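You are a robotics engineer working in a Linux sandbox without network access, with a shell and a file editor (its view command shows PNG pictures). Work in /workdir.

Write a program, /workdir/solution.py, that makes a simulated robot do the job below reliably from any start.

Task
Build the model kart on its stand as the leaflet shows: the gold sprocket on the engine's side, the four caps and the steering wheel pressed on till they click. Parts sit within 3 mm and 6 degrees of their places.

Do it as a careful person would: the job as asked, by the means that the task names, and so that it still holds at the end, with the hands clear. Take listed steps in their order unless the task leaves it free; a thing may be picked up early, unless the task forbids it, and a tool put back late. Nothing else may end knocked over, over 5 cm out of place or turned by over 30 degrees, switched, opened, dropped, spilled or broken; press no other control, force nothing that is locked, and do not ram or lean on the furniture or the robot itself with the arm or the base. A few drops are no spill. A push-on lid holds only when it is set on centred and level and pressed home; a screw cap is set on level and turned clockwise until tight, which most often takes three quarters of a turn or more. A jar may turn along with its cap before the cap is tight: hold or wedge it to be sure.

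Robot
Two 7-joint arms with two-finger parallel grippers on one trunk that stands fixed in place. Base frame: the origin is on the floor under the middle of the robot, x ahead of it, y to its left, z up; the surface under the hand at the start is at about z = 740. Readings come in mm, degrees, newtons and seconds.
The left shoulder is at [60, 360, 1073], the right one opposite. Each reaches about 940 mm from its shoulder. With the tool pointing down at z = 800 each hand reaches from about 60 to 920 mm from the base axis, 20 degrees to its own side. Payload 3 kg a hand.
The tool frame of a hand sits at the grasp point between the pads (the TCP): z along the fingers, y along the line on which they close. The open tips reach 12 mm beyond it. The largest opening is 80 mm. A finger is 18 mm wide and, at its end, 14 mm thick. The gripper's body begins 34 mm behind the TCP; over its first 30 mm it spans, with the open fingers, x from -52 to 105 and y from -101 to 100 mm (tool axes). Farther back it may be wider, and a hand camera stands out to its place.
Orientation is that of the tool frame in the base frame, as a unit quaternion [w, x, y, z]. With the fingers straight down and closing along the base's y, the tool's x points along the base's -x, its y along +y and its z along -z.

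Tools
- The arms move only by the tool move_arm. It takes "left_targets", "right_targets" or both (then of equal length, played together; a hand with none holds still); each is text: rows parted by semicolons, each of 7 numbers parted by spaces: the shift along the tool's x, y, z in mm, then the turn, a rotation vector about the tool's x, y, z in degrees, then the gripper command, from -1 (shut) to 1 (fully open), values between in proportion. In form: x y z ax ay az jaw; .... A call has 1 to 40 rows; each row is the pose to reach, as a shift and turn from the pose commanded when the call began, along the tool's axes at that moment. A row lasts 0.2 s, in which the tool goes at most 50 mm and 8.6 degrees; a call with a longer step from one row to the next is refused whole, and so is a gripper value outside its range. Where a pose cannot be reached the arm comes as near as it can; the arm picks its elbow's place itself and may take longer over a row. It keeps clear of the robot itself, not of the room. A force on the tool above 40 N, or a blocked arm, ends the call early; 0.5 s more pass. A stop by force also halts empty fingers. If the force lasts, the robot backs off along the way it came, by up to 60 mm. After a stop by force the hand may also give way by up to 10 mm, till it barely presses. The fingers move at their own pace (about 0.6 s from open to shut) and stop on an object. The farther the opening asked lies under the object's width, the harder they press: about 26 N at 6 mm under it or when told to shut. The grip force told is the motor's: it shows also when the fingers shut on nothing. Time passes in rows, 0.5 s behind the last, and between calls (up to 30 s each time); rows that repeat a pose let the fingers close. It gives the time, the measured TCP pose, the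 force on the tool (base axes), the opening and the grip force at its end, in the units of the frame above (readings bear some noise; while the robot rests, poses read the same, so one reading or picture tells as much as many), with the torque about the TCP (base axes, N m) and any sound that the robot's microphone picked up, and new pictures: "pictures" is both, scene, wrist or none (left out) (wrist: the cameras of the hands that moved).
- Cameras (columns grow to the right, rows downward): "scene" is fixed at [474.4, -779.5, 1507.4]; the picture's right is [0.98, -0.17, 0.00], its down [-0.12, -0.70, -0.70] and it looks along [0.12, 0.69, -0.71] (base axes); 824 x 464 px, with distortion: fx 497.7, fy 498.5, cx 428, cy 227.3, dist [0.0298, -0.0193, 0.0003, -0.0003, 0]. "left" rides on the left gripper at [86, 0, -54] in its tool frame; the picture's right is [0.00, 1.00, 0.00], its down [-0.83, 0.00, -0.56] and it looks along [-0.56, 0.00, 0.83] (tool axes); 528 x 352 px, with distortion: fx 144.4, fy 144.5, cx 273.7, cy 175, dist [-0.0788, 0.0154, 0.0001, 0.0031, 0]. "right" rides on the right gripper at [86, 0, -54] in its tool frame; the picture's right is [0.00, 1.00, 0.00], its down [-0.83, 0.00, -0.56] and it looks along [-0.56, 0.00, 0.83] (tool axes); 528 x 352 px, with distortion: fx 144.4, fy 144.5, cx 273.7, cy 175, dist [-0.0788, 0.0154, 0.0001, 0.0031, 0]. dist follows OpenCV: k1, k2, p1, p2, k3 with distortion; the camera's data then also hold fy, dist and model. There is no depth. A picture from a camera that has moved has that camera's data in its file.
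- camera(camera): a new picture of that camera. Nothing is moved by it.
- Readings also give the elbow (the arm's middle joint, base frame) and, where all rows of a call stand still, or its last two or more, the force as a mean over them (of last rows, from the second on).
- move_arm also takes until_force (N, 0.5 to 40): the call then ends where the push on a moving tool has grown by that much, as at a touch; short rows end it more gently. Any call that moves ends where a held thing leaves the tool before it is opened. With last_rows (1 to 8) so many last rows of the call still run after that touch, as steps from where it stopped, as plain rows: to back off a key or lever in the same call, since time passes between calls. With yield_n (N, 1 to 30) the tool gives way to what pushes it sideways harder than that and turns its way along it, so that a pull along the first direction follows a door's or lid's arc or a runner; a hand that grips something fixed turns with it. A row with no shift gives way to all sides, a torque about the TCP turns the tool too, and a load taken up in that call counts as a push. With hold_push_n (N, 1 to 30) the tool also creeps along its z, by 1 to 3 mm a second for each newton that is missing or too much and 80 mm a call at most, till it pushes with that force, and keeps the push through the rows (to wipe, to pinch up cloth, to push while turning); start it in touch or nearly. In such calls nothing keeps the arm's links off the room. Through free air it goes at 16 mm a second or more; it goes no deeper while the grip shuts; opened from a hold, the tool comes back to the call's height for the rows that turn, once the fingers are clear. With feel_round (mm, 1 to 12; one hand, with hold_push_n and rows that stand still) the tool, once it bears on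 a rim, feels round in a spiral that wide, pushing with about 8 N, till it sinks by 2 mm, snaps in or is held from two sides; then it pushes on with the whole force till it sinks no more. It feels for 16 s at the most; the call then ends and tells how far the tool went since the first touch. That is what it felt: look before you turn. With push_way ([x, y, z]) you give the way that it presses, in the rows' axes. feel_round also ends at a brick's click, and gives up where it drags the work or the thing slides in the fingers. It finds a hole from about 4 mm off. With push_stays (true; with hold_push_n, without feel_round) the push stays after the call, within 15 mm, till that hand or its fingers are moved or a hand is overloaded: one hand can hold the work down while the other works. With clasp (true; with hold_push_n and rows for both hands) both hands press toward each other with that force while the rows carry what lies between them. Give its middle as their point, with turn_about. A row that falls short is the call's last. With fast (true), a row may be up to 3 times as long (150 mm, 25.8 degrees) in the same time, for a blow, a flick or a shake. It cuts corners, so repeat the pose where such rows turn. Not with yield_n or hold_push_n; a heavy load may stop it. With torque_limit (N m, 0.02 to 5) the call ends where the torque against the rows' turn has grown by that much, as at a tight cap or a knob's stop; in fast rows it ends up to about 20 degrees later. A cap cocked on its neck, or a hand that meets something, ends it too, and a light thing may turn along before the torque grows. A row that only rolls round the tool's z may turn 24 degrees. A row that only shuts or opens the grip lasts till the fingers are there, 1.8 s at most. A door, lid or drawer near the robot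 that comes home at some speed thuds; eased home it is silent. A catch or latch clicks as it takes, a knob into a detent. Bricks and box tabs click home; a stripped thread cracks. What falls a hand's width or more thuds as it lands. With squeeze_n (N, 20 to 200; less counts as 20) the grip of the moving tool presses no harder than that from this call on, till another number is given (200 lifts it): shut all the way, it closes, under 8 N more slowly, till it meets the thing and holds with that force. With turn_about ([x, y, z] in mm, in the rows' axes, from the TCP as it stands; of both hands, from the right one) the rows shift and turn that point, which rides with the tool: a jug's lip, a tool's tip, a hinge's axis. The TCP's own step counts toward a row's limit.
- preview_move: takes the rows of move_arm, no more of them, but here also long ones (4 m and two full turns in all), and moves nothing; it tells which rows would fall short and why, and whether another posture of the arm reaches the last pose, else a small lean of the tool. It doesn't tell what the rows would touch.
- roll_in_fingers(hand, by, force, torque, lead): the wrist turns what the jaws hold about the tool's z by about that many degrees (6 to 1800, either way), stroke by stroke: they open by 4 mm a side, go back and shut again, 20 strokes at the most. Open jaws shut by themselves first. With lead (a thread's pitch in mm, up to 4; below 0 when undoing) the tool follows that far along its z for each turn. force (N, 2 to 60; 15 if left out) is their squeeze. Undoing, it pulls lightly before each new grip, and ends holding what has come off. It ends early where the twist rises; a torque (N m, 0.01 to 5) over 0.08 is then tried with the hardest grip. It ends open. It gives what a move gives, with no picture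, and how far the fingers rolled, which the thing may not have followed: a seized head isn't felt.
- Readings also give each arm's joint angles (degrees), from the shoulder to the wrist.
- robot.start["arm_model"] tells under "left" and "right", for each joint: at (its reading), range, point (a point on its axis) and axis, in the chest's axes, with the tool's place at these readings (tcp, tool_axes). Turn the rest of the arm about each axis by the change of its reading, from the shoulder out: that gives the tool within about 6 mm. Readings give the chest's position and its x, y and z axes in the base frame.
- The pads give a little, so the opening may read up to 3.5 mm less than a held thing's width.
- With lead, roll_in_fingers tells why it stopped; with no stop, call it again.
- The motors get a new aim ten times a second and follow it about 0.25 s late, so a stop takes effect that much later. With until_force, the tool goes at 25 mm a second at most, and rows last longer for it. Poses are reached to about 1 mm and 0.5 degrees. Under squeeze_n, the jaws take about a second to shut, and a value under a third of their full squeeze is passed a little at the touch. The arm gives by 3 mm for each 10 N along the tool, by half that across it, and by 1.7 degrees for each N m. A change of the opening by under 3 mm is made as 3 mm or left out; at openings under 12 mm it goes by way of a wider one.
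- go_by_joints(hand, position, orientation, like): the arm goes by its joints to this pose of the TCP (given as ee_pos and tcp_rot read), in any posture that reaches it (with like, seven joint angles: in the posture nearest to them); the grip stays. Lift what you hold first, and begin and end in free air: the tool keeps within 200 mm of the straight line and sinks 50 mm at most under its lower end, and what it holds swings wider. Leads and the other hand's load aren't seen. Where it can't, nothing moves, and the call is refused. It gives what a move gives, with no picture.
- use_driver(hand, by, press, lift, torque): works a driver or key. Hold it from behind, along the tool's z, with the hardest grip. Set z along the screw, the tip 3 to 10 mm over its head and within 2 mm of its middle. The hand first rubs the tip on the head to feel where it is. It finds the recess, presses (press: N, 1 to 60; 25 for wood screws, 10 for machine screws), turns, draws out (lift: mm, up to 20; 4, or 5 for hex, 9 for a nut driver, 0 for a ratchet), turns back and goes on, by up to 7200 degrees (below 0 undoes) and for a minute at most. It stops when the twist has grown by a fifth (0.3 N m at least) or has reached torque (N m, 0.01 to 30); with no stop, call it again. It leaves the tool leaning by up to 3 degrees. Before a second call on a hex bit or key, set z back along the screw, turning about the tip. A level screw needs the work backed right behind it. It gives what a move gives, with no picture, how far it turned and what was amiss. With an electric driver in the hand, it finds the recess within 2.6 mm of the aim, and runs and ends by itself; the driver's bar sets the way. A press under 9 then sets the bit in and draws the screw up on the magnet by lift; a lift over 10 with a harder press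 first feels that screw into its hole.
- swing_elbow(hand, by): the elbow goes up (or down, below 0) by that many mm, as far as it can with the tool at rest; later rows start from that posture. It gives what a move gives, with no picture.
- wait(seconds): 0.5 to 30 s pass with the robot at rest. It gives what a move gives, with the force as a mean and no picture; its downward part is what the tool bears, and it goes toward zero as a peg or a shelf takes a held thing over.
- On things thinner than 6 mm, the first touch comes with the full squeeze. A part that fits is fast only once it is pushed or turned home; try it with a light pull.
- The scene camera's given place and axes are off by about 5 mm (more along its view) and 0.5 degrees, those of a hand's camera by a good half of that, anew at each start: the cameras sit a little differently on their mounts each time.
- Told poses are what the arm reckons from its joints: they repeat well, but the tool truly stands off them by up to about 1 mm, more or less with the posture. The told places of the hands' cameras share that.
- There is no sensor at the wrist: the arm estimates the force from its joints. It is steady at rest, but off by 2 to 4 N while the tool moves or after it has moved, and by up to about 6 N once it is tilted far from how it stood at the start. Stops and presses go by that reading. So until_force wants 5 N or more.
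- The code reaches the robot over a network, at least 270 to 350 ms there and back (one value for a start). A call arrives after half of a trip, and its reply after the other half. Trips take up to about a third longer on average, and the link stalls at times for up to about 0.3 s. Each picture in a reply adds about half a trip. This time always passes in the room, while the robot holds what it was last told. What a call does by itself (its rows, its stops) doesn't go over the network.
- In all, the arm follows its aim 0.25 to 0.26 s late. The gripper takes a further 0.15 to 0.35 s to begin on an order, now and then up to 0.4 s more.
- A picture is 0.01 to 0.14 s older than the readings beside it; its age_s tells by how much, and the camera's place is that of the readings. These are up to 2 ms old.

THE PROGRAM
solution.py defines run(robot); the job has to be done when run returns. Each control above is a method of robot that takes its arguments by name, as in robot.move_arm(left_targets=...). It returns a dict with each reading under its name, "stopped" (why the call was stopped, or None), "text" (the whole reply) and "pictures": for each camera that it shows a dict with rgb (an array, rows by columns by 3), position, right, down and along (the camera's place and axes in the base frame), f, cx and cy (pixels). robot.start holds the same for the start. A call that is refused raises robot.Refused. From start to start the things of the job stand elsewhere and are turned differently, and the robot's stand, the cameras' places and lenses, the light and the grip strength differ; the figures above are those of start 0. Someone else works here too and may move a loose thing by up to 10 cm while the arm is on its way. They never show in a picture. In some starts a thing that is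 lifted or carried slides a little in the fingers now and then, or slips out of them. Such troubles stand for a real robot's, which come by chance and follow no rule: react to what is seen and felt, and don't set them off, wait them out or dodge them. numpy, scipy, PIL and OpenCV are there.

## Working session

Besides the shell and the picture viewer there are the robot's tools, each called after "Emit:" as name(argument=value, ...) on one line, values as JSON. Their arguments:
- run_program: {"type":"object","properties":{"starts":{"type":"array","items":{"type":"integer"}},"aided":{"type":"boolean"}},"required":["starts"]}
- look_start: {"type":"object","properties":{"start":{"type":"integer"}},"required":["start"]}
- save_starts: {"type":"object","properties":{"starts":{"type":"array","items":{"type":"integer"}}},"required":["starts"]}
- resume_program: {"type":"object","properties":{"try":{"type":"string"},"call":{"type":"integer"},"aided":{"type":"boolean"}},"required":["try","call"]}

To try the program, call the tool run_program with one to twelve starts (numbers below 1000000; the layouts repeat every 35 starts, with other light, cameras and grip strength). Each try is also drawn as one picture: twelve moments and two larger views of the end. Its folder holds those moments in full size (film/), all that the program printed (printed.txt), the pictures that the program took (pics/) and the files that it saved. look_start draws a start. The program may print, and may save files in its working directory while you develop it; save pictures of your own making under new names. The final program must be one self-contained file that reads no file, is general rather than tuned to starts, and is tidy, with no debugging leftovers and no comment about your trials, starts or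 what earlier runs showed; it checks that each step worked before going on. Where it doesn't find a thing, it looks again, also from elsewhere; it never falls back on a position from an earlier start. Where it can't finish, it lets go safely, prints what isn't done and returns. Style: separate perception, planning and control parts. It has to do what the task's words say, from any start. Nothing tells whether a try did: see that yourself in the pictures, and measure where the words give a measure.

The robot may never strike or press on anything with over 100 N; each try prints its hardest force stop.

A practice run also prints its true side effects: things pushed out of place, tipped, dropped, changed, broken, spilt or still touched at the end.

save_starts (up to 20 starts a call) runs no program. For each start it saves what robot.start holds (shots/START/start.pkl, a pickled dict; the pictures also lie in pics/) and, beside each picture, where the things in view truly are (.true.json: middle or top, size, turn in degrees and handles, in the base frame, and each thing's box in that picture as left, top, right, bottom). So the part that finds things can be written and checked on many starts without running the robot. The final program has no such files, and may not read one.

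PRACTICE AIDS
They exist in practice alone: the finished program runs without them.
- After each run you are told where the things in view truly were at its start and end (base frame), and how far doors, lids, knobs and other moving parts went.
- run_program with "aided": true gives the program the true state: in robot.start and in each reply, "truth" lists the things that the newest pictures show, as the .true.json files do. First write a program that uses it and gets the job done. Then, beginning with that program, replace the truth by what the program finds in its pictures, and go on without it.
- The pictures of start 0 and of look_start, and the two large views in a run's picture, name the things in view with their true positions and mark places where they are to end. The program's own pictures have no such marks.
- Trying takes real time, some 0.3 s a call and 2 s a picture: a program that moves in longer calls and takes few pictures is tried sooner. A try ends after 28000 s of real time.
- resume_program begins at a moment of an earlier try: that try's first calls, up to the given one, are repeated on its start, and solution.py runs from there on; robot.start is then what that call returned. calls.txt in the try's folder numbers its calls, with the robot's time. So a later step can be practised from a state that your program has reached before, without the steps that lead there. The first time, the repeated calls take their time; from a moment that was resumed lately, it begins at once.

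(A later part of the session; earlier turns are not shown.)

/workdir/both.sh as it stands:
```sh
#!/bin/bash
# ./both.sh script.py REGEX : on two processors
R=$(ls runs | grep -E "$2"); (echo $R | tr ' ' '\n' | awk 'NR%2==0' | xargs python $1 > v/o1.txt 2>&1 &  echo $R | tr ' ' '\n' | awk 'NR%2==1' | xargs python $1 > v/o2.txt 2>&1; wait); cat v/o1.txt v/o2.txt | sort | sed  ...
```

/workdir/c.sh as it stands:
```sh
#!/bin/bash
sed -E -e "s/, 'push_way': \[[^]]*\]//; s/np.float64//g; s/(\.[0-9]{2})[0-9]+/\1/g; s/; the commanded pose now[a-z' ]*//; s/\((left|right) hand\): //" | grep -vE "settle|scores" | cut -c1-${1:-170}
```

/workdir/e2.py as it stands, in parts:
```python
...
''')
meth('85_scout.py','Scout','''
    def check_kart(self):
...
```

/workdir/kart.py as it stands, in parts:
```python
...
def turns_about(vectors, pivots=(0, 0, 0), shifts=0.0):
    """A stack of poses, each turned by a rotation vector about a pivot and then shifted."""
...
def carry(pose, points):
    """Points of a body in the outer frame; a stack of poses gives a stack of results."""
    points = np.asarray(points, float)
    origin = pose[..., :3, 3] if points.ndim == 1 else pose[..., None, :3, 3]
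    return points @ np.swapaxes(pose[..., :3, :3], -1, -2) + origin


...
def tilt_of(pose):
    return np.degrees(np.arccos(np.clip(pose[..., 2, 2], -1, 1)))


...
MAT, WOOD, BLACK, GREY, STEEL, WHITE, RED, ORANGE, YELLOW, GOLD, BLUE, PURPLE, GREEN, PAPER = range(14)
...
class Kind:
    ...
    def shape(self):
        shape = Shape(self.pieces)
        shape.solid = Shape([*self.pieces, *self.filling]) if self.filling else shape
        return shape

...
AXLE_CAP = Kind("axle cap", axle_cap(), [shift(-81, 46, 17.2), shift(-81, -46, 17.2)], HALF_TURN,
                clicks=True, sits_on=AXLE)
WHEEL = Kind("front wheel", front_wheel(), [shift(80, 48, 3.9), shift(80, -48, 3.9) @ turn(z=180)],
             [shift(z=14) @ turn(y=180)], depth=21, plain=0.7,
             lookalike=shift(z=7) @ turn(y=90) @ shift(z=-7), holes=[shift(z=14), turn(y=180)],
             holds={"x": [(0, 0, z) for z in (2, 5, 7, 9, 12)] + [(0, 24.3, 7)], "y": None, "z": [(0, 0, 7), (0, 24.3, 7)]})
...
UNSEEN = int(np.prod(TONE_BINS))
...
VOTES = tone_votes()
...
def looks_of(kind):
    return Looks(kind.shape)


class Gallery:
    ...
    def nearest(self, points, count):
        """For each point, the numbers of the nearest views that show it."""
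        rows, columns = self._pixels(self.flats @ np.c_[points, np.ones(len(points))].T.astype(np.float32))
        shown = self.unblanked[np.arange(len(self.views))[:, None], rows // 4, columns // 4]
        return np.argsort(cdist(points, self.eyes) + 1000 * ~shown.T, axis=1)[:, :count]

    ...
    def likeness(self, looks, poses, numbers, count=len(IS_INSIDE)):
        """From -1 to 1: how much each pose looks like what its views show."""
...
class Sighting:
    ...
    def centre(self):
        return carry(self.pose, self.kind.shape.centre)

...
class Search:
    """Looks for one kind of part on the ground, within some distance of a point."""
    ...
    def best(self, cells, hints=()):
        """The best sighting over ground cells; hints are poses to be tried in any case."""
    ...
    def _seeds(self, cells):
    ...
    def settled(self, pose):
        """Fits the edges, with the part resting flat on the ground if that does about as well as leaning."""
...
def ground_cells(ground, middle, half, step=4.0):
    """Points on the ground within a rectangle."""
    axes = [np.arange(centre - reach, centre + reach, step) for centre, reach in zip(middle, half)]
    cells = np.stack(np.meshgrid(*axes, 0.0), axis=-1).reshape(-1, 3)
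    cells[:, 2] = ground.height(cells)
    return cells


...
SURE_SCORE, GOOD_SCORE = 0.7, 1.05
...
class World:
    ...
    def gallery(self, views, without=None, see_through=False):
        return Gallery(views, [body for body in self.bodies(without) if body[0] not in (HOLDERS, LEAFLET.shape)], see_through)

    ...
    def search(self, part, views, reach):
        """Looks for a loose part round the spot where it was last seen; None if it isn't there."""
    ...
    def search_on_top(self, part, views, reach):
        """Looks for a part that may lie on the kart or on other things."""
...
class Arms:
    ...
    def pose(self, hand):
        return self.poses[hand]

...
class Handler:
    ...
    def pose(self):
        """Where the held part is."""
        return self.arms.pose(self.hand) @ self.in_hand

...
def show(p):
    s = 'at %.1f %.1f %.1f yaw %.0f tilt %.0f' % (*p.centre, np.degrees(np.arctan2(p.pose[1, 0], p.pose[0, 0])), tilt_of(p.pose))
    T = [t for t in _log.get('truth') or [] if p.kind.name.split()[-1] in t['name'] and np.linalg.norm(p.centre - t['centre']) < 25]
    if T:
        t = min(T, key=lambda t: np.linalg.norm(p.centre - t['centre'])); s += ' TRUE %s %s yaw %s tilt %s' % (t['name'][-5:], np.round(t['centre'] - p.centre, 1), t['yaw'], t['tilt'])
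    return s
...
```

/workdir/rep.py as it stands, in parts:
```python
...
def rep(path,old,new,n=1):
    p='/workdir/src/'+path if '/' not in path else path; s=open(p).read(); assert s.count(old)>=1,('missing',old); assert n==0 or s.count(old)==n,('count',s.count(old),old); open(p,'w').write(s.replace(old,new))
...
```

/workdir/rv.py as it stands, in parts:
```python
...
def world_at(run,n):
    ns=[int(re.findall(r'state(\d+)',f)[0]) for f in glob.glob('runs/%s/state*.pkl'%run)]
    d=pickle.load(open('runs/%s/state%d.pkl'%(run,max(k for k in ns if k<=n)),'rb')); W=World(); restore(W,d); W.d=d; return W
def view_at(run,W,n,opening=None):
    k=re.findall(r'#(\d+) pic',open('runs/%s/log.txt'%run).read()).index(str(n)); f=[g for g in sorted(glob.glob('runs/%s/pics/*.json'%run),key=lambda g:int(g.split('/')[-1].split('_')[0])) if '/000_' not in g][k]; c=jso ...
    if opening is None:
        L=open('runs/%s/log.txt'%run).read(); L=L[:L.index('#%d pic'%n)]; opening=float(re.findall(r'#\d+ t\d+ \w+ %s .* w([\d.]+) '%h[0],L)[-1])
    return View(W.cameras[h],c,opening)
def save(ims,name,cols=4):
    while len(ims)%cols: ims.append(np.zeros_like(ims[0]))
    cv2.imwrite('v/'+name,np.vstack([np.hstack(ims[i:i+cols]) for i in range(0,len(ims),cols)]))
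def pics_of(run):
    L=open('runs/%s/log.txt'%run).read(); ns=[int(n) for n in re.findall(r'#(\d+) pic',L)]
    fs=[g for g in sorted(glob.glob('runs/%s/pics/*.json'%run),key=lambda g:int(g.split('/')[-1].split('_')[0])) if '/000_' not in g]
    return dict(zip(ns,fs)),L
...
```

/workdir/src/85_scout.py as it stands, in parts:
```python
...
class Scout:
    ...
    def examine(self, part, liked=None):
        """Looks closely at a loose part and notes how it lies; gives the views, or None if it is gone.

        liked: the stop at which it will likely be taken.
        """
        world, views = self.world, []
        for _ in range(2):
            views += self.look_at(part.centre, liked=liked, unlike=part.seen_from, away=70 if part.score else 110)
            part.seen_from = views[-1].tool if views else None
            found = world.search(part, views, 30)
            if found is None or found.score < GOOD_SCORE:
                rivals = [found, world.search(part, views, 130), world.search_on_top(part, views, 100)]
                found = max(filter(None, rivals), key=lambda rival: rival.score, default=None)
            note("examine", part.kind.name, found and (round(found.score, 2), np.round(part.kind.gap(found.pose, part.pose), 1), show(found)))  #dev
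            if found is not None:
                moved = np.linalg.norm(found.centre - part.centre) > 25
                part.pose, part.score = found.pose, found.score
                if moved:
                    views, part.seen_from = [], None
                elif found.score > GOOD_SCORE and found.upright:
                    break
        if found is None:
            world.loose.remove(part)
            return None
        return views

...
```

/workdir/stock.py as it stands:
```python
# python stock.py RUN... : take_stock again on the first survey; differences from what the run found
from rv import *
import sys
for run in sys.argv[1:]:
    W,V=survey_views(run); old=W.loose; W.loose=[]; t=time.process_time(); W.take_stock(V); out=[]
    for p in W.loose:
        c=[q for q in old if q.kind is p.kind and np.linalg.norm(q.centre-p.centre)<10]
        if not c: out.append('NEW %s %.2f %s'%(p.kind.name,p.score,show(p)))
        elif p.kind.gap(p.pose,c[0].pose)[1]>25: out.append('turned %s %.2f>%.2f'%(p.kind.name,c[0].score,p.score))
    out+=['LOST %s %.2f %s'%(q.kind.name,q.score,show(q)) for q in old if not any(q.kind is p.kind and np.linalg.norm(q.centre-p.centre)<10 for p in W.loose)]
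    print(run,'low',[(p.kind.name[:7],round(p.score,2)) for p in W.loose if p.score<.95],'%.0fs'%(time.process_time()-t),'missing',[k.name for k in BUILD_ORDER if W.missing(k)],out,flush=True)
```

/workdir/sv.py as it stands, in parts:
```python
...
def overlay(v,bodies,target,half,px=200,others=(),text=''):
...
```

```bash
cd /workdir && cat sl.sh; ./sl.sh 028_start100 208 252 170 | grep -v settle
```

```text
#!/bin/bash
# sl.sh RUN from to [width]: log slice without plain moves
awk -v a="#$2" -v b="#$3" '$1==a{f=1} f{print} $1==b{exit}' runs/$1/log.txt | grep -vE "^   #.* move . [0-9]*r  -> .*[0-9] *$" | ./c.sh ${4:-170}
   #208 t445 move r 5r {'hold_push_n': 4} -> [791.9, 3.0, 801.8] F[2.8, 1.8, 3.4] w14.0  
== checkpoint 210 fitted 6 real 518 cpu 54 MB 352
===== kingpin cap
   #212 pic r
   #214 pic r
examine kingpin cap (1.3, array([1.4, 0.2]), 'at 836.3 -150.6 756.4 yaw 121 tilt 0 TRUE n cap [ 0.7  0.6 -0.4] yaw -174.0 tilt 0')
plan kingpin cap ('right', True, False, 3.3, 15.07, 29.07, 26.07, '[836.0 -151.4 765.5 | -103.3 132.0 13.6]', '[0.0 0.9 15.3 | 119.3 119.3 -15.7]')
   #216 pic r
confirm [-0.6 0.1 -0.5 | 0.1 -0.3 0.0] 0.51 [-0.5 0.1 -0.3 | 0.0 0.0 -0.1] 0.48 at 836.7 -150.9 756.1 yaw 166 tilt 0 TRUE n cap [ 0.3  0.9 -0.1] yaw -174.0 tilt 0
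   #217 t460 move r 8r {'until_force': 7.0} -> [835.6, -152.7, 765.7] F[0.4, -0.1, 2.1] w29.3  
reach True [0.2 0.5 -0.6 | -0.2 0.1 -0.0]
grip 14.1 15.07
   #219 t464 move r 5r {'until_force': 14.0} -> [837.2, -153.2, 772.3] F[-1.1, -2.5, 9.6] w13.8 row 4 TOUCH
pick failed 13.8 15.07
   #223 pic r
   #225 pic r
examine kingpin cap (1.38, array([1.9, 1.2]), 'at 837.8 -149.4 756.3 yaw 41 tilt 0 TRUE n cap [-1.8 -0.6 -0.3] yaw -177.0 tilt 0')
plan kingpin cap ('right', True, False, 5.2, 15.07, 29.07, 26.07, '[837.5 -150.2 765.4 | -101.2 133.5 13.3]', '[0.0 0.9 15.3 | 119.3 119.3 -15.7]')
   #227 pic r
confirm [0.9 0.3 -0.9 | 0.1 0.2 -0.0] 0.49 [0.2 0.1 -0.2 | -0.0 -0.0 0.0] 0.49 at 837.6 -149.4 756.1 yaw 164 tilt 0 TRUE n cap [-1.6 -0.6 -0.1] yaw -177.0 tilt 0
   #228 t488 move r 8r {'until_force': 7.0} -> [837.3, -151.0, 765.5] F[0.3, -0.4, 3.6] w29.5  
reach True [-0.2 -0.3 -0.2 | 0.0 -0.1 -0.2]
grip 14.5 15.07
   #230 t492 move r 6r {'until_force': 14.0} -> [836.0, -151.1, 768.7] F[-6.3, -2.7, 2.8] w14.4 row 4 TOUCH
pick failed 14.4 15.07
   #234 pic r
   #236 pic r
examine kingpin cap (1.34, array([3.1, 1.5]), 'at 834.9 -150.4 756.1 yaw -179 tilt 0 TRUE n cap [ 1.1 -0.6 -0.1] yaw -178.0 tilt 0')
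plan kingpin cap ('right', True, False, 5.8, 15.07, 29.07, 26.07, '[834.5 -151.2 765.3 | -84.4 143.8 11.1]', '[0.0 -0.9 15.3 | -119.3 119.3 15.7]')
   #238 pic r
confirm [0.6 -0.0 0.1 | 0.0 0.0 0.0] 0.08 [0.1 0.1 -0.1 | -0.0 -0.0 0.1] 0.4 at 835.0 -150.4 756.0 yaw -29 tilt 0 TRUE n cap [ 1.  -0.6 -0. ] yaw -178.0 tilt 0
   #240 pic r
   #242 pic r
examine kingpin cap (1.42, array([2.7, 0.3]), 'at 837.5 -150.1 756.2 yaw 1 tilt 0 TRUE n cap [-1.5 -0.9 -0.2] yaw -178.0 tilt 0')
plan kingpin cap ('right', True, False, 7.8, 15.07, 29.07, 26.07, '[837.3 -151.0 765.3 | -103.4 132.0 13.6]', '[0.0 -0.9 15.3 | -119.3 119.3 15.7]')
   #244 pic r
confirm [-1.0 -0.2 -0.7 | 0.0 -0.2 -0.0] 0.46 [-0.4 -0.1 -0.4 | 0.0 0.0 -0.1] 0.53 at 837.1 -150.1 755.7 yaw -14 tilt 0 TRUE n cap [-1.1 -0.9  0.3] yaw -178.0 tilt 0
   #245 t533 move r 8r {'until_force': 7.0} -> [836.8, -152.1, 765.5] F[1.1, -0.7, 4.2] w29.1  
reach True [0.1 -0.3 -0.7 | 0.2 -0.2 -0.1]
grip 14.2 15.07
   #247 t536 move r 5r {'until_force': 14.0} -> [837.1, -152.1, 780.6] F[0.1, -2.4, 1.2] w14.0  
   #249 pic r
in hand [-0.1 0.0 -0.3 | -0.0 0.0 0.0] 0.44 at 837.2 -149.4 802.2 yaw -14 tilt 0 TRUE n cap [-0.2 -0.6  0.8] yaw 179.0 tilt 2 SLID 0.77 at 839.3 -141.0 797.5 yaw -14 tilt
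SLIP
   #250 t540 move r 3r {'until_force': 14.0} -> [836.3, -151.7, 816.0] F[-0.2, -0.6, -0.5] w14.0  
   #252 t549 move r 14r {'until_force': 7.0} -> [696.2, -157.5, 772.1] F[1.0, 0.2, 3.3] w14.0  
```

```bash
cd /workdir && ./sl.sh 028_start96 178 216 190 | grep -v settle; echo; ./sl.sh 028_start97 166 190 170 | grep -v settle
```

```text
   #179 pic l
chassis [-0.3 -0.5 -0.6 | -0.1 0.0 -0.0] 0.46 11466
   #181 pic l
   #183 pic l
examine axle cap (1.61, array([ 2.6, 90.3]), 'at 487.9 194.9 755.4 yaw 90 tilt 90')
elbow left [  10.   -0.    0.  156.    0.   24. -170.] [ -82.   24.   85.  153.  -46.   34. -137.] [159.0, 481.1, 1359.0]
   #184 t443 swin l 1r {'hand': 'left', 'by': 300} -> [456.1, 287.0, 865.3] F[0.9, 0.1, 0.1] w79.5  {'left hand out of reach, approached as far as the arm can': 'row 1'}
      now [ -81.    9.   87.  155.  -22.   26. -154.] [150.1, 402.1, 1384.0]
   #186 pic l
   #188 pic l
examine axle cap (1.57, array([1.1, 0.2]), 'at 488.7 194.8 756.1 yaw 90 tilt 90')
plan axle cap ('right', False, False, 6.9, 30.00, 44.00, 44.00, '[483.8 194.8 766.0 | -166.2 -0.3 -68.9]', '[-0.0 -9.9 11.4 | -100.8 100.8 41.8]')
   #190 t468 move r 26r  -> [480.3, 166.1, 815.3] F[0.8, -0.9, 0.5] w44.1  {'right hand out of reach, approached as far as the arm can': 'row 24 (row 24: joint 5, 6 at its end (1 is at the s
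go failed right (37.58, 7.16) [ 88.   67.9 -37.6  69.5 164.8 -32.6  80.7]
   #191 t469 move r 7r  -> [480.3, 163.8, 856.5] F[0.4, -1.2, -1.0] w44.1  {'right hand out of reach, approached as far as the arm can': 'row 2 (row 2: joint 5, 6 at its end (1 is at the sho
elbow right [ 56.  33.  -2. 110. -83.  32. -62.] [ 88.  62. -37.  74. 163. -33.  78.] [119.0, -51.9, 1165.0]
   #192 t471 swin r 1r {'hand': 'right', 'by': 300} -> [480.4, 163.8, 856.4] F[0.3, -1.2, -0.9] w44.1  {'right hand out of reach, approached as far as the arm can': 'row 1'}
      now [ 88.  62. -37.  74. 163. -33.  78.] [119.0, -51.9, 1165.0]
   #195 pic l
   #197 pic l
examine axle cap (1.7, array([0.5, 0. ]), 'at 488.4 194.6 755.8 yaw 90 tilt 90')
   #199 pic l
   #201 pic l
examine axle cap (1.65, array([0.2, 0.5]), 'at 488.5 194.6 756.0 yaw 91 tilt 90')
plan axle cap ('right', False, False, 7.3, 30.00, 44.00, 44.00, '[482.2 194.5 766.6 | -1.1 157.5 0.2]', '[0.0 -10.6 12.8 | -85.5 -85.5 -57.1]')
go failed right (742.54, 22.17) [  93.5   51.2 -122.2  145.1   43.5   73.8  -56.2]
   #204 t511 go_b r 1r {'hand': 'right'} -> [423.0, 117.7, 1020.4] F[1.0, -1.4, -1.1] w44.1  
   #206 pic r
confirm [-1.5 0.0 -1.4 | 1.7 0.1 -0.1] 0.84 [-0.2 -0.4 -0.1 | 0.0 -0.0 0.0] 0.69 at 488.7 194.5 756.3 yaw 91 tilt 90
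   #207 t517 move r 8r {'until_force': 7.0} -> [481.7, 194.8, 767.5] F[1.0, 0.2, -0.7] w44.1  
reach True [-0.5 0.4 -0.3 | -0.3 0.2 0.1]
grip 29.3 30.00
   #209 t521 move r 5r {'until_force': 14.0} -> [481.2, 194.5, 782.5] F[1.3, -1.1, -0.7] w29.3  
   #211 pic r
in hand [-0.6 -0.0 -1.2 | -0.1 -0.5 0.1] 1.27 at 488.7 194.3 797.7 yaw 91 tilt 91
   #213 t529 move r 7r {'until_force': 7.0} -> [507.9, -210.8, 771.0] F[1.3, 1.4, -3.3] w29.3  
   #214 t531 move r 7r {'until_force': 7.0} -> [509.1, -209.8, 769.7] F[0.5, -0.6, -2.4] w29.3 row 5 TOUCH

   #168 pic r
inspect front wheel 1 [0.1 -0.8 0.8 | -5.1 1.0 0.1] 1.29 True at 506.1 -97.3 778.7 yaw -90 tilt 5 TRUE wheel [ 0.9  0.3 -0.7] yaw -90.0 tilt 4
== checkpoint 168 fitted 1 real 325 cpu 64 MB 344
===== front wheel
make way? side pod 1.4
   #170 pic r
   #172 pic r
examine front wheel None
   #174 pic r
   #176 pic r
examine front wheel None
   #179 pic l
   #181 pic l
   #183 pic l
   #185 pic l
   #187 pic l
go failed left (129.02, 0.24) [-85.3 -32.1 119.1 124.8  40.2  46.1   7.3]
   #189 t364 go_b l 1r {'hand': 'left'} -> [511.8, 177.0, 1019.5] F[0.0, -0.8, 1.1] w80.0  
```

```bash
cd /workdir && export OMP_NUM_THREADS=1 OPENBLAS_NUM_THREADS=1 && grep -nE "front wheel" runs/028_start97/log.txt | cut -c1-190 | head -20; cat > t.py <<'E'
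from rv import *
run='028_start97'; W=world_at(run,168); print([(p.kind.name,p.centre.round()) for p in W.loose if p.kind is WHEEL])
ims=[]
for n in (170,172,174,176):
    v=view_at(run,W,n); ims.append(np.ascontiguousarray(v.image.clip(0,255).astype(np.uint8)[...,::-1]))
save(ims,'a.png',2)
E
python t.py
```

```text
224:===== front wheel
231:examine front wheel (1.4, array([0.2, 0.1]), 'at 499.8 -181.6 768.1 yaw -9 tilt 0 TRUE wheel [ 0.2  0.6 -0.1] yaw -9.0 tilt 0')
232:plan front wheel ('right', True, False, 0.8, 41.20061217419425, 55.20061217419425, 52.20061217419425, '[497.4 -181.2 776.5 | -179.4 14.3 -0.0]', '[-2.5 13.6 15.4 | -180.0 -0.0 0.0]')
263:inspect front wheel 1 [0.1 -0.8 0.8 | -5.1 1.0 0.1] 1.29 True at 506.1 -97.3 778.7 yaw -90 tilt 5 TRUE wheel [ 0.9  0.3 -0.7] yaw -90.0 tilt 4
265:===== front wheel
273:examine front wheel None
280:examine front wheel None
365:examine front wheel (1.24, array([0.3, 0.2]), 'at 521.2 -179.6 765.3 yaw 42 tilt 24 TRUE wheel [-0.2  0.6 -0.3] yaw 42.0 tilt 25')
372:examine front wheel (1.16, array([0.2, 0.2]), 'at 521.1 -179.7 765.4 yaw 42 tilt 24 TRUE wheel [-0.1  0.7 -0.4] yaw 42.0 tilt 25')
373:plan front wheel ('right', True, False, 1.4, 35.83072116653784, 49.83072116653784, 46.83072116653784, '[514.9 -172.9 773.2 | -160.9 70.9 12.9]', '[0.0 25.2 3.7 | 11.8 11.8 -89.4]')
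405:inspect front wheel 1 [-0.2 -0.0 -0.8 | 5.0 -0.4 -0.4] 1.28 True at 383.7 -96.8 778.7 yaw -90 tilt 175 TRUE wheel [0.3 0.8 0.3] yaw 90.0 tilt 4
[('front wheel', array([ 569., -231.,  768.]))]
```

View /workdir/v/a.png

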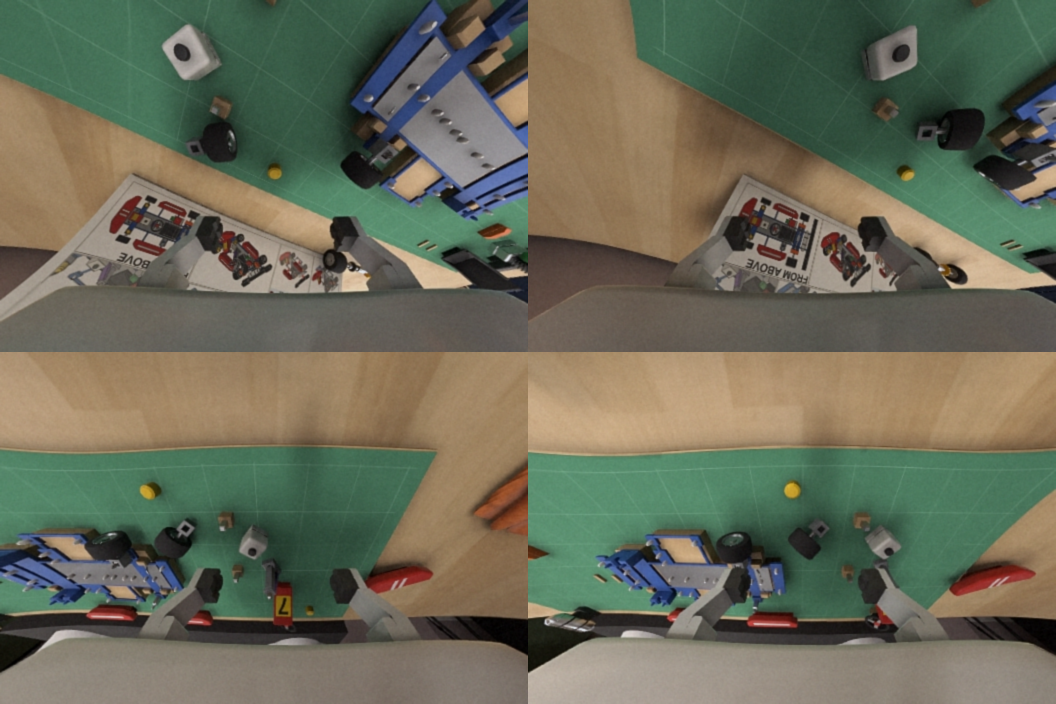

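```bash
cd /workdir && export OMP_NUM_THREADS=1 OPENBLAS_NUM_THREADS=1 && cat > t.py <<'E'
from rv import *
run='028_start97'; W=world_at(run,168); p=[p for p in W.loose if p.kind is WHEEL][0]
print([(q.kind.name,q.centre.round()) for q in W.loose if np.linalg.norm(q.centre-[521,-180,765])<90])
V=[view_at(run,W,n) for n in (170,172,174,176)]
for vs in (V[:2],V):
    for f in (W.search(p,vs,30),W.search(p,vs,130),W.search_on_top(p,vs,100)): print(f and (round(f.score,2),show(f)))
E
python t.py; sed -n 232,262p runs/028_start97/log.txt | grep -v settle | cut -c1-170
```

```text
[('fuel tank', array([ 511., -265.,  766.])), ('front wheel', array([ 569., -231.,  768.])), ('kingpin cap', array([ 571., -161.,  756.]))]
None
None
None
None
None
None
plan front wheel ('right', True, False, 0.8, 41.20061217419425, 55.20061217419425, 52.20061217419425, '[497.4 -181.2 776.5 | -179.4 14.3 -0.0]', '[-2.5 13.6 15.4 | -180.0
   #153 t294 move r 4r  -> [497.9, -179.5, 801.7] F[0.3, -0.3, 0.2] w55.0  
   #154 pic r
confirm [-0.2 0.3 -0.3 | 1.2 0.1 -0.9] 0.51 [0.0 -0.0 0.0 | 0.1 0.0 -0.0] 0.62 at 499.9 -181.6 768.1 yaw -9 tilt 0 TRUE wheel [ 0.1  0.6 -0.1] yaw -9.0 tilt 0
   #155 t297 move r 8r {'until_force': 7.0} -> [497.4, -180.5, 776.7] F[-0.8, -0.3, 0.6] w55.0  
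reach True [-0.3 0.2 -0.2 | -0.2 0.1 0.3]
   #156 t299 move r 1r  -> [497.4, -180.5, 776.7] F[-1.0, -0.3, 0.6] w40.6  
grip 40.6 41.20061217419425
   #157 t300 move r 5r {'until_force': 14.0} -> [497.4, -180.5, 792.4] F[-1.6, -0.1, -1.8] w40.6  
   #158 t302 move r 2r  -> [498.4, -180.3, 816.6] F[-0.1, -1.0, -0.1] w40.6  
   #159 pic r
in hand [-0.2 0.0 -0.3 | 0.5 -0.4 0.5] 1.21 at 500.6 -181.3 808.4 yaw -10 tilt 1 TRUE wheel [ 0.4  0.3 -0.4] yaw -9.0 tilt 0
   #160 t306 move r 15r  -> [507.3, -92.9, 829.3] F[1.1, 2.6, 1.8] w40.6  
   #161 pic r
in hand [-0.0 -0.0 0.1 | 0.0 -0.6 0.1] 1.23 at 507.0 -96.2 821.0 yaw -90 tilt 1 TRUE wheel [ 0.   1.2 -0. ] yaw -89.0 tilt 0
   #162 t309 move r 6r {'until_force': 10.5} -> [507.6, -92.7, 810.8] F[-1.5, 0.7, 2.7] w40.6  
   #163 pic r
in hand [-0.3 -0.1 0.1 | 0.1 0.0 0.5] 1.18 at 507.3 -95.9 802.6 yaw -91 tilt 0 TRUE wheel [-0.3  0.9 -0.6] yaw -90.0 tilt 0
chassis [0.8 -1.0 1.4 | -0.1 -0.0 0.0] 0.59 1659
aim [-1.4 0.9 23.4 | 0.2 0.1 -0.6]
   #164 t311 move r 2r {'until_force': 7.0} -> [507.0, -94.0, 809.7] F[-1.1, 0.6, 2.5] w40.6  
   #165 t317 move r 30r {'until_force': 7.0} -> [506.6, -94.3, 787.7] F[-1.2, -0.4, 1.4] w40.6 row 27 (right hand): TOUCH; the commanded pose now lies on the row's l 
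down [ 0.3 -0.1  0.8]
   #166 t318 move r 1r  -> [506.6, -94.3, 787.7] F[-1.2, -0.2, 1.1] w52.6  
   #167 t320 move r 4r  -> [506.0, -94.5, 812.1] F[-2.2, -0.4, -0.7] w52.6  
   #168 pic r
```

```bash
cd /workdir && export OMP_NUM_THREADS=1 OPENBLAS_NUM_THREADS=1 && cat > t.py <<'E'
from rv import *
run='028_start97'; W=world_at(run,168); p=[p for p in W.loose if p.kind is WHEEL][0]
V=[view_at(run,W,n) for n in (170,172,174,176)]
ns=sorted(int(re.findall(r'state(\d+)',f)[0]) for f in glob.glob('runs/%s/state*.pkl'%run)); print(ns)
G=W.gallery(V,p); S=Search(G,W.ground,WHEEL); cells=ground_cells(W.ground,p.centre[:2],(140,140),3.0)
seeds=S._seeds(cells); c=carry(seeds,WHEEL.shape.centre); print(np.c_[c,G.likeness(looks_of(WHEEL),seeds,G.nearest(c,5))*100].round().astype(int).tolist()[:30])
f=S.best(cells); print(f.score,show(f))
ims=[overlay(v,[f.body],np.array([521,-180,765.]),50,300) for v in V]
for k,v in enumerate(V):
    t=G.tones[k]; im=np.where((t==UNSEEN)[...,None],[255,0,255],(VOTES[BLACK,t][...,None]+1)*[127,127,127]).astype(np.uint8); ims.append(cv2.resize(im,(300,300)))
save(ims,'a.png',4)
E
python t.py
```

```text
[50, 168, 253, 274, 296, 317, 337, 358, 380, 401, 421, 446, 469, 492, 515, 536, 557]
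[[496, -90, 768, 13], [460, -129, 765, 8], [442, -289, 765, 3], [700, -217, 755, -2], [420, -97, 768, -2], [695, -276, 761, -7], [710, -140, 757, -16], [496, -90, 768, 13], [505, -90, 765, 12], [490, -97, 768, 8], [460, -129, 765, 8], [486, -99, 765, 6], [496, -105, 768, 6], [491, -107, 765, 6], [473, -96, 765, 3], [430, -96, 768, 3], [442, -289, 765, 3], [496, -87, 767, 12], [475, -88, 768, 2], [487, -94, 767, 12], [452, -140, 768, 2], [494, -89, 765, 2], [502, -96, 768, 1], [502, -96, 768, 1], [448, -118, 765, 1], [488, -96, 766, 11], [494, -101, 767, 11], [430, -94, 765, 1], [487, -81, 768, 1], [475, -96, 768, 1]]
0.3857884195538587 at 496.6 -89.7 768.7 yaw 30 tilt 148
```

View /workdir/v/a.png

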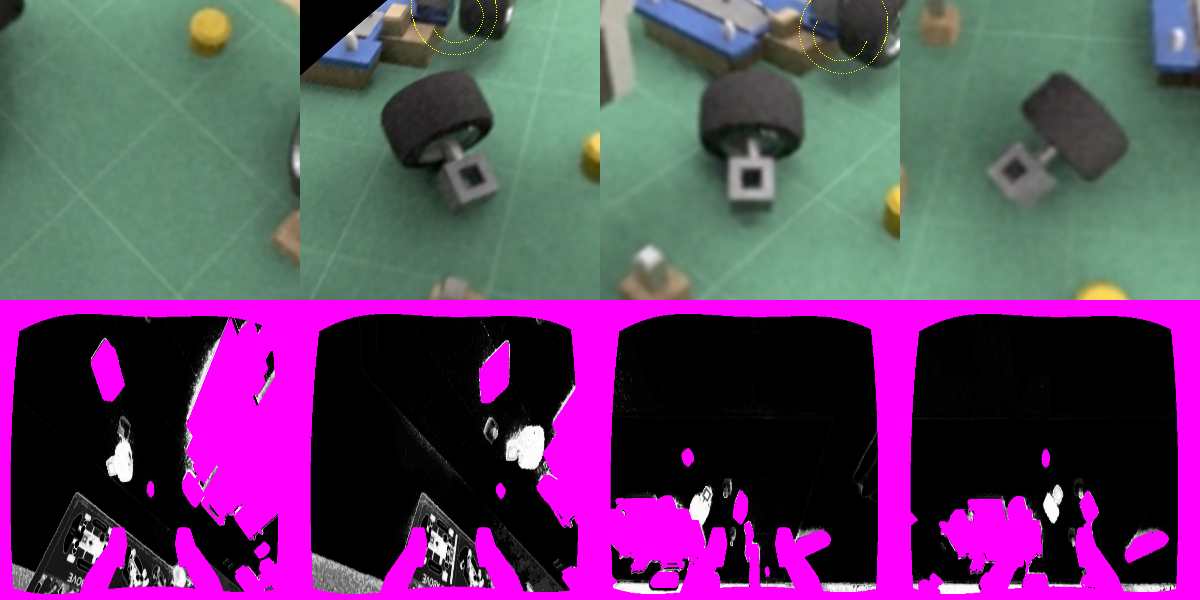

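```bash
cd /workdir && python - <<'E'
from rep import *
rep('85_scout.py',"""            if found is not None:
                moved = np.linalg.norm(found.centre - part.centre) > 25
                part.pose, part.score = found.pose, found.score
                if moved:
                    views, part.seen_from = [], None
                elif found.score > GOOD_SCORE and found.upright:
                    break
""","""            if found is None or np.linalg.norm(found.centre - part.centre) > 25:
                views = []
            if found is not None:
                part.pose, part.score = found.pose, found.score
                if views and found.score > GOOD_SCORE and found.upright:
                    break
""")
E
./sl.sh 028_start96 96 180 170 | grep -v settle | grep -v "^   #[0-9]* pic"
```

```text
examine axle cap (1.59, array([ 1.2, 90. ]), 'at 547.6 420.7 746.7 yaw -5 tilt 0')
plan axle cap ('left', True, False, 1.3, 30.00, 44.00, 41.00, '[547.6 420.7 755.1 | -121.9 132.4 0.0]', '[0.0 0.0 14.9 | 127.3 -127.3 -0.0]')
confirm [-0.4 0.3 -0.4 | 0.1 0.3 -0.1] 0.6 [-0.1 -0.1 0.2 | 0.0 0.0 -0.3] 0.61 at 547.4 420.6 747.0 yaw -5 tilt 0
   #99 t203 move l 8r {'until_force': 7.0} -> [548.1, 420.2, 754.7] F[0.9, 0.0, 0.3] w43.5  
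reach True [-0.2 -0.3 0.7 | 0.0 0.2 -0.1]
grip 29.6 30.00
   #101 t207 move l 6r {'until_force': 14.0} -> [548.3, 419.9, 771.8] F[-0.2, -1.6, -1.3] w29.6  
in hand [-0.3 -0.0 0.1 | -0.0 0.8 0.0] 0.91 at 546.9 420.5 787.5 yaw -5 tilt 0 other 1.04 at 547.2 424.9 784.0 yaw -5 tilt 7
in hand [-0.3 -0.0 0.1 | -0.0 1.0 0.0] 0.91 at 550.6 65.5 820.0 yaw -90 tilt 1
   #106 t215 move l 6r {'until_force': 10.5} -> [550.1, 65.1, 809.4] F[0.3, -1.3, 0.0] w29.6  
in hand [-0.0 0.1 0.5 | -0.1 0.2 0.0] 0.82 at 550.0 65.9 801.1 yaw -90 tilt 0
chassis [-0.9 -0.2 0.8 | -0.1 0.0 0.0] 0.44 2172
aim [0.6 0.6 9.9 | -0.1 0.1 -0.3]
   #108 t217 move l 2r {'until_force': 7.0} -> [549.0, 65.5, 808.6] F[0.0, -0.5, 1.6] w29.6  
   #109 t219 move l 17r {'until_force': 7.0} -> [549.2, 65.2, 805.6] F[0.1, -0.1, 1.7] w29.6 row 7 TOUCH
down [ 0.6 -0.4  6.8]
   #110 t236 move l 3r {'hold_push_n': 8, 'feel_round': 4} -> [549.1, 65.8, 804.7] F[-3.3, -0.9, 9.7] w29.6  {'the left tool went since the first touch': [-0.3, 0.7, -1.0
   #111 t238 move l 13r {'until_force': 7.0} -> [548.9, 66.4, 804.7] F[-1.0, -0.8, 3.5] w29.6 row 5 TOUCH
down [-0.6 -0.6  5.9]
   #112 t240 move l 3r {'until_force': 14.0} -> [550.4, 67.5, 809.8] F[0.9, -0.4, -0.2] w29.6  
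   #113 t241 move l 2r {'until_force': 10.5} -> [549.3, 64.3, 808.7] F[1.1, 0.6, -1.3] w29.6  
in hand [-0.0 0.0 0.0 | -0.0 -0.3 -0.0] 0.77 at 549.3 65.4 801.1 yaw -90 tilt 0
chassis [-0.8 -0.4 0.7 | -0.1 0.1 0.2] 0.44 2161
aim [0.9 0.2 9.9 | -0.1 0.2 -0.3]
   #115 t243 move l 2r {'until_force': 7.0} -> [548.8, 65.7, 808.1] F[0.2, 1.0, -0.7] w29.6  
   #116 t245 move l 17r {'until_force': 7.0} -> [550.0, 65.2, 804.7] F[-0.3, -1.2, 0.2] w29.6 row 7 TOUCH
down [0.4 0.8 6.2]
   #117 t262 move l 3r {'hold_push_n': 8, 'feel_round': 4} -> [548.2, 65.1, 804.2] F[3.7, -1.7, 8.2] w29.6  {'the left tool went since the first touch': [-1.6, -0.4, -0.5
   #118 t264 move l 13r {'until_force': 7.0} -> [547.8, 65.9, 804.3] F[2.8, 0.0, 3.5] w29.6 row 5 TOUCH
down [-0.2 -1.3  5.8]
   #119 t266 move l 3r {'until_force': 14.0} -> [547.0, 66.5, 809.6] F[2.0, -0.4, 0.4] w29.6  
   #120 t268 move l 8r {'until_force': 14.0} -> [547.6, 66.2, 834.2] F[0.6, -0.1, -1.4] w29.6  
   #122 t278 move l 7r {'until_force': 7.0} -> [491.1, 193.7, 767.9] F[1.5, 0.3, 0.7] w29.6  
   #123 t280 move l 8r {'until_force': 7.0} -> [491.7, 193.8, 763.0] F[0.4, -0.6, 1.4] w29.6 row 7 TOUCH
chassis [0.6 -0.9 -0.4 | -0.0 -0.0 0.1] 0.45 11530
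examine axle cap (1.52, array([1.5, 0.6]), 'at 490.8 194.8 757.5 yaw 90 tilt 0')
plan axle cap ('left', True, False, 1.3, 30.00, 44.00, 41.00, '[490.8 194.8 765.9 | 179.9 0.5 -0.2]', '[-0.0 0.0 14.9 | 127.3 -127.3 -0.0]')
confirm [-0.6 -0.3 -0.6 | 0.3 0.0 0.2] 0.7 [-0.3 -0.1 -0.6 | -0.0 0.0 0.1] 0.61 at 491.0 194.5 756.9 yaw 90 tilt 0
   #142 t327 move l 8r {'until_force': 7.0} -> [492.2, 194.0, 765.4] F[1.5, 0.8, 0.8] w43.5  
reach True [0.8 -0.1 -0.2 | 0.0 -0.0 -0.2]
grip 29.6 30.00
   #144 t330 move l 5r {'until_force': 14.0} -> [491.2, 193.7, 780.5] F[-0.3, -0.2, 0.0] w29.6  
in hand [-0.2 0.0 0.2 | -0.2 0.2 0.1] 1.13 at 489.6 195.1 797.1 yaw 90 tilt 0
elbow left [  21.   17.    0.  144.    0.   19. -159.] [ -40.   32.   54.  140.  -54.   32. -121.] [264.1, 445.0, 1314.0]
   #147 t334 swin l 1r {'hand': 'left', 'by': 300} -> [491.9, 194.5, 806.1] F[1.7, -1.5, 0.7] w29.6  {'left hand out of reach, approached as far as the arm can': 'row 1'}
      now [  -2.   19.   20.  143.  -19.   20. -145.] [236.2, 338.9, 1347.0]
in hand [0.1 0.0 0.6 | 0.1 -0.2 -0.1] 1.19 at 549.2 65.0 819.4 yaw 90 tilt 0
   #150 t339 move l 6r {'until_force': 10.5} -> [551.3, 65.4, 810.4] F[0.8, 0.8, 1.2] w29.6  
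in hand [-0.2 0.0 0.6 | 0.0 0.6 -0.0] 1.15 at 549.5 66.1 801.1 yaw 90 tilt 0
chassis [-0.3 -1.2 1.0 | 0.1 -0.0 0.2] 0.54 4157
aim [0.3 -1.6 9.9 | -0.4 -0.1 -0.1]
   #152 t341 move l 2r {'until_force': 7.0} -> [549.4, 65.0, 808.9] F[0.7, -0.7, 1.2] w29.6  
   #153 t343 move l 17r {'until_force': 7.0} -> [550.1, 64.7, 806.5] F[0.3, 0.0, 2.2] w29.6 row 7 TOUCH
down [0.5 0.5 6.7]
   #154 t360 move l 3r {'hold_push_n': 8, 'feel_round': 4} -> [554.1, 57.2, 804.9] F[-0.5, 4.5, 7.6] w29.6  {'the left tool went since the first touch': [3.8, -7.1, -1.5]
   #155 t362 move l 13r {'until_force': 7.0} -> [553.8, 57.0, 804.9] F[0.1, 0.5, 2.0] w29.6 row 4 TOUCH
down [8.2 4.2 5.1]
   #156 t363 move l 3r {'until_force': 14.0} -> [553.3, 56.5, 811.1] F[0.3, -0.5, -0.7] w29.6  
   #157 t365 move l 4r {'until_force': 10.5} -> [551.3, 64.8, 810.2] F[0.3, -0.2, 0.9] w29.6  
in hand [0.1 0.0 -0.5 | -0.1 -0.9 0.1] 1.03 at 549.7 65.2 802.2 yaw 90 tilt 1
chassis [-0.0 -0.8 1.0 | 0.0 0.0 0.2] 0.53 4220
aim [-0.3 -0.9 11.0 | 1.2 -0.1 -0.2]
   #159 t367 move l 2r {'until_force': 7.0} -> [550.2, 65.0, 808.6] F[0.2, -0.7, 0.5] w29.6  
   #160 t369 move l 17r {'until_force': 7.0} -> [550.5, 65.1, 805.4] F[0.3, -0.6, 2.8] w29.6 row 6 TOUCH
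down [-0.   0.4  6.3]
   #161 t386 move l 3r {'hold_push_n': 8, 'feel_round': 4} -> [551.9, 69.4, 803.9] F[2.2, -3.4, 6.1] w29.6  {'the left tool went since the first touch': [1.2, 4.4, -1.5]}
   #162 t388 move l 12r {'until_force': 7.0} -> [551.0, 70.6, 804.0] F[0.8, -1.1, 1.5] w29.6 row 5 TOUCH
down [-5.5  1.   4.9]
   #163 t389 move l 3r {'until_force': 14.0} -> [550.2, 70.8, 809.7] F[0.5, 0.3, -1.9] w29.6  
   #164 t391 move l 6r {'until_force': 14.0} -> [550.5, 70.9, 826.0] F[-0.2, 0.1, -1.0] w29.6  
   #166 t397 move l 7r {'until_force': 7.0} -> [493.2, 193.7, 768.3] F[0.3, 0.2, 0.4] w29.6  
   #167 t399 move l 8r {'until_force': 7.0} -> [492.0, 194.0, 763.7] F[1.5, -0.1, 5.3] w29.6  
chassis [-0.3 -0.5 -0.6 | -0.1 0.0 -0.0] 0.46 11466
```

```bash
cd /workdir && export OMP_NUM_THREADS=1 OPENBLAS_NUM_THREADS=1 && grep -n "def axle_cap" -A8 src/20_kit.py; grep -E "pic|examine" runs/028_start96/log.txt | sed -n '/#9[0-9] /,/#18[0-9] /p' | cut -c1-60 | tr '\n' ' ' | sed 's/  */ /g'; cat > t.py <<'E'
from rv import *
run='028_start96'; W=world_at(run,95); ims=[]
P,L=pics_of(run)
for ns,pt in (((94,96),(547.6,420.7,746.7)),((137,139),(490.8,194.8,757.5)),((181,183),(487.9,194.9,755.4))):
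    ns=[min(P,key=lambda k:abs(k-n)) for n in ns]
    V=[view_at(run,W,n) for n in ns]; pt=np.array(pt); G=W.gallery(V,min(W.loose,key=lambda q:np.linalg.norm(q.centre-[547,420,746]))); S=Search(G,W.ground,AXLE_CAP)
    f=S.best(ground_cells(W.ground,pt[:2],(40,40),3.)); c=AXLE_CAP.shape.centre
    fs=[S.settled(f.pose@turns_about([[a,0,0]],c)[0]) for a in (0,90,180,270)]
    print(ns,[(round(g.score,2),round(tilt_of(g.pose))) for g in fs])
    ims+=[overlay(v,[],pt,25,250) for v in V]+[overlay(v,[fs[0].body],pt,25,250) for v in V]+[overlay(v,[max(fs[1:],key=lambda g:g.score).body],pt,25,250) for v in V]
save(ims,'a.png',6)
E
python t.py
```

```text
20:def axle_cap():
21-    return [box(ORANGE, 15, 6, (0, 6.5)),
22-            prism(ORANGE, "y", 6, [(-14, 7.3), (14, 7.3), (-14, 9.2), (14, 9.2), (-7, 12), (7, 12)], 1)]
23-
24-
25-def front_wheel():
26-    tyre = [(14.5, 15), (16.3, 17.5), (21, 18), (28, 18), (32.7, 17.3), (34, 15)]
27-    return [box(GREY, 7, 7, (0, 14)),
28-            box(STEEL, 3.4, 3.4, (-0.1, 14.1)),
 #94 pic l #96 pic l examine axle cap (1.59, array([ 1.2, 90. ]), 'at 547.6 420.7 #98 pic l #103 pic l #105 pic l #107 pic l #114 pic l #128 pic r #130 pic r #133 pic l #135 pic l #137 pic l #139 pic l examine axle cap (1.52, array([1.5, 0.6]), 'at 490.8 194.8 7 #141 pic l #146 pic l #149 pic l #151 pic l #158 pic l #172 pic r #174 pic r #177 pic l #179 pic l #181 pic l [94, 96] [(1.59, 0), (1.25, 90), (1.47, 180), (1.55, 90)]
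[137, 139] [(1.43, 73), (1.33, 14), (1.01, 109), (1.15, 162)]
[181, 183] [(1.62, 90), (1.47, 0), (1.19, 90), (1.33, 176)]
```

View /workdir/v/a.png

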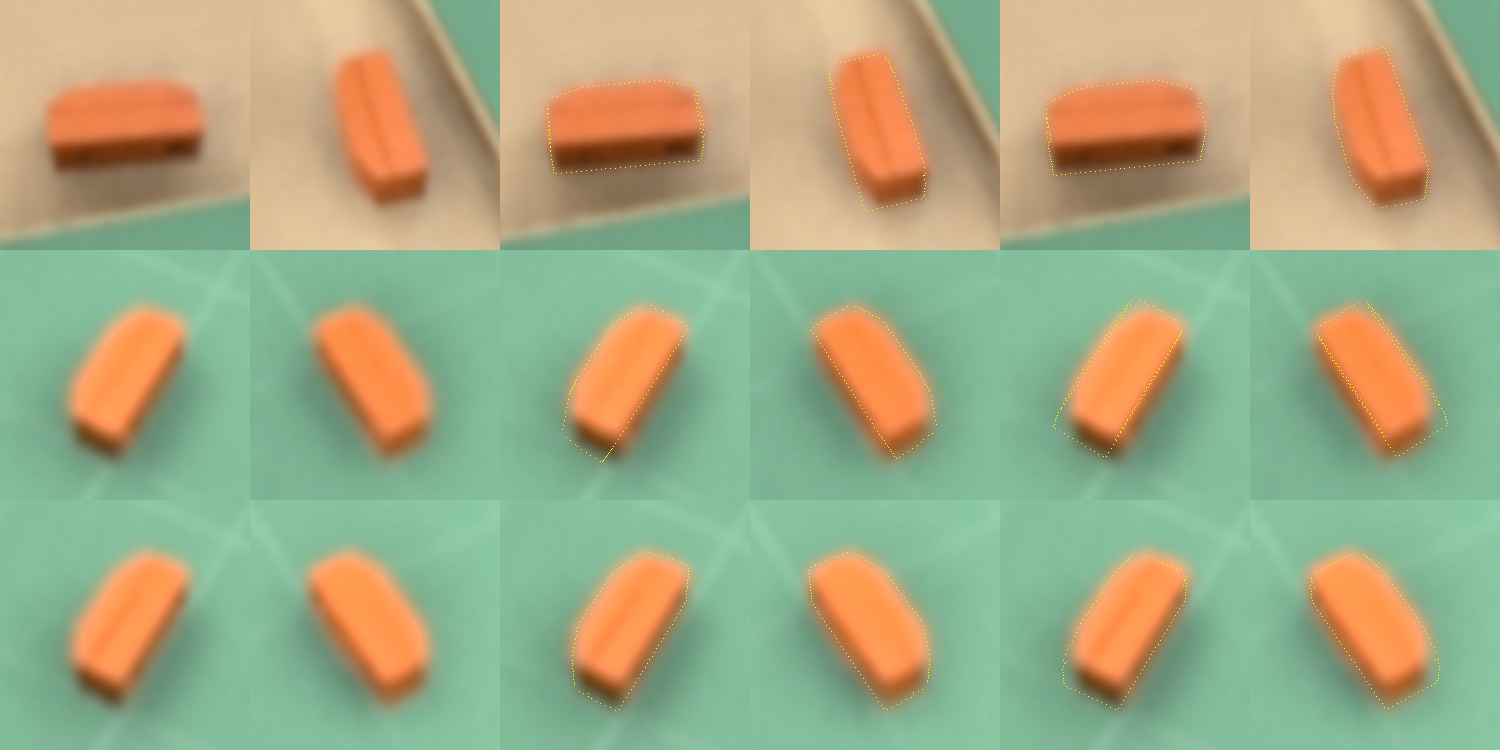

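```bash
cd /workdir && export OMP_NUM_THREADS=1 OPENBLAS_NUM_THREADS=1 && python - <<'E'
from rep import *
rep('85_scout.py',"""                part.pose, part.score = found.pose, found.score
                if views and found.score > GOOD_SCORE and found.upright:
                    break
""","""                as_before = part.score > SURE_SCORE and part.upright
                part.pose, part.score = found.pose, found.score
                if views and as_before and found.score > GOOD_SCORE and found.upright:
                    break
""")
E
./build.sh; python lint.py; ./build.sh; sed -n '/def examine/,/return views/p' src/85_scout.py; ./both.sh stock.py '^(021|028)' | grep -vE 's  \[\]$'
```

```text
unused globals []
unused methods [] unused attrs []
unknown attrs ['append', 'values']
lines 2781 long []
    def examine(self, part, liked=None):
        """Looks closely at a loose part and notes how it lies; gives the views, or None if it is gone.

        liked: the stop at which it will likely be taken.
        """
        world, views = self.world, []
        for _ in range(2):
            views += self.look_at(part.centre, liked=liked, unlike=part.seen_from, away=70 if part.score else 110)
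            part.seen_from = views[-1].tool if views else None
            found = world.search(part, views, 30)
            if found is None or found.score < GOOD_SCORE:
                rivals = [found, world.search(part, views, 130), world.search_on_top(part, views, 100)]
                found = max(filter(None, rivals), key=lambda rival: rival.score, default=None)
            note("examine", part.kind.name, found and (round(found.score, 2), np.round(part.kind.gap(found.pose, part.pose), 1), show(found)))  #dev
            if found is None or np.linalg.norm(found.centre - part.centre) > 25:
                views = []
            if found is not None:
                as_before = part.score > SURE_SCORE and part.upright
                part.pose, part.score = found.pose, found.score
                if views and as_before and found.score > GOOD_SCORE and found.upright:
                    break
        if found is None:
            world.loose.remove(part)
            return None
        return views
021_41  18s missing ['axle cap'] ['LOST axle cap 1.56 at 476.5 313.9 754.8 yaw -30 tilt 38']
021_45 low [('engine', 0.93)] 15s  ['NEW seat 1.25 at 754.8 335.0 768.3 yaw 28 tilt 0']
021_53  15s  ['turned axle cap 1.22>1.28']
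028_103  15s  ['NEW rear axle 1.07 at 916.2 122.2 759.8 yaw -179 tilt 0']
028_96  15s  ['NEW seat 1.38 at 774.5 257.5 775.0 yaw -20 tilt 15']
028_97  16s missing ['rear axle'] []
028_99  14s  ['NEW seat 1.02 at 806.1 55.9 762.9 yaw 2 tilt 0']
```

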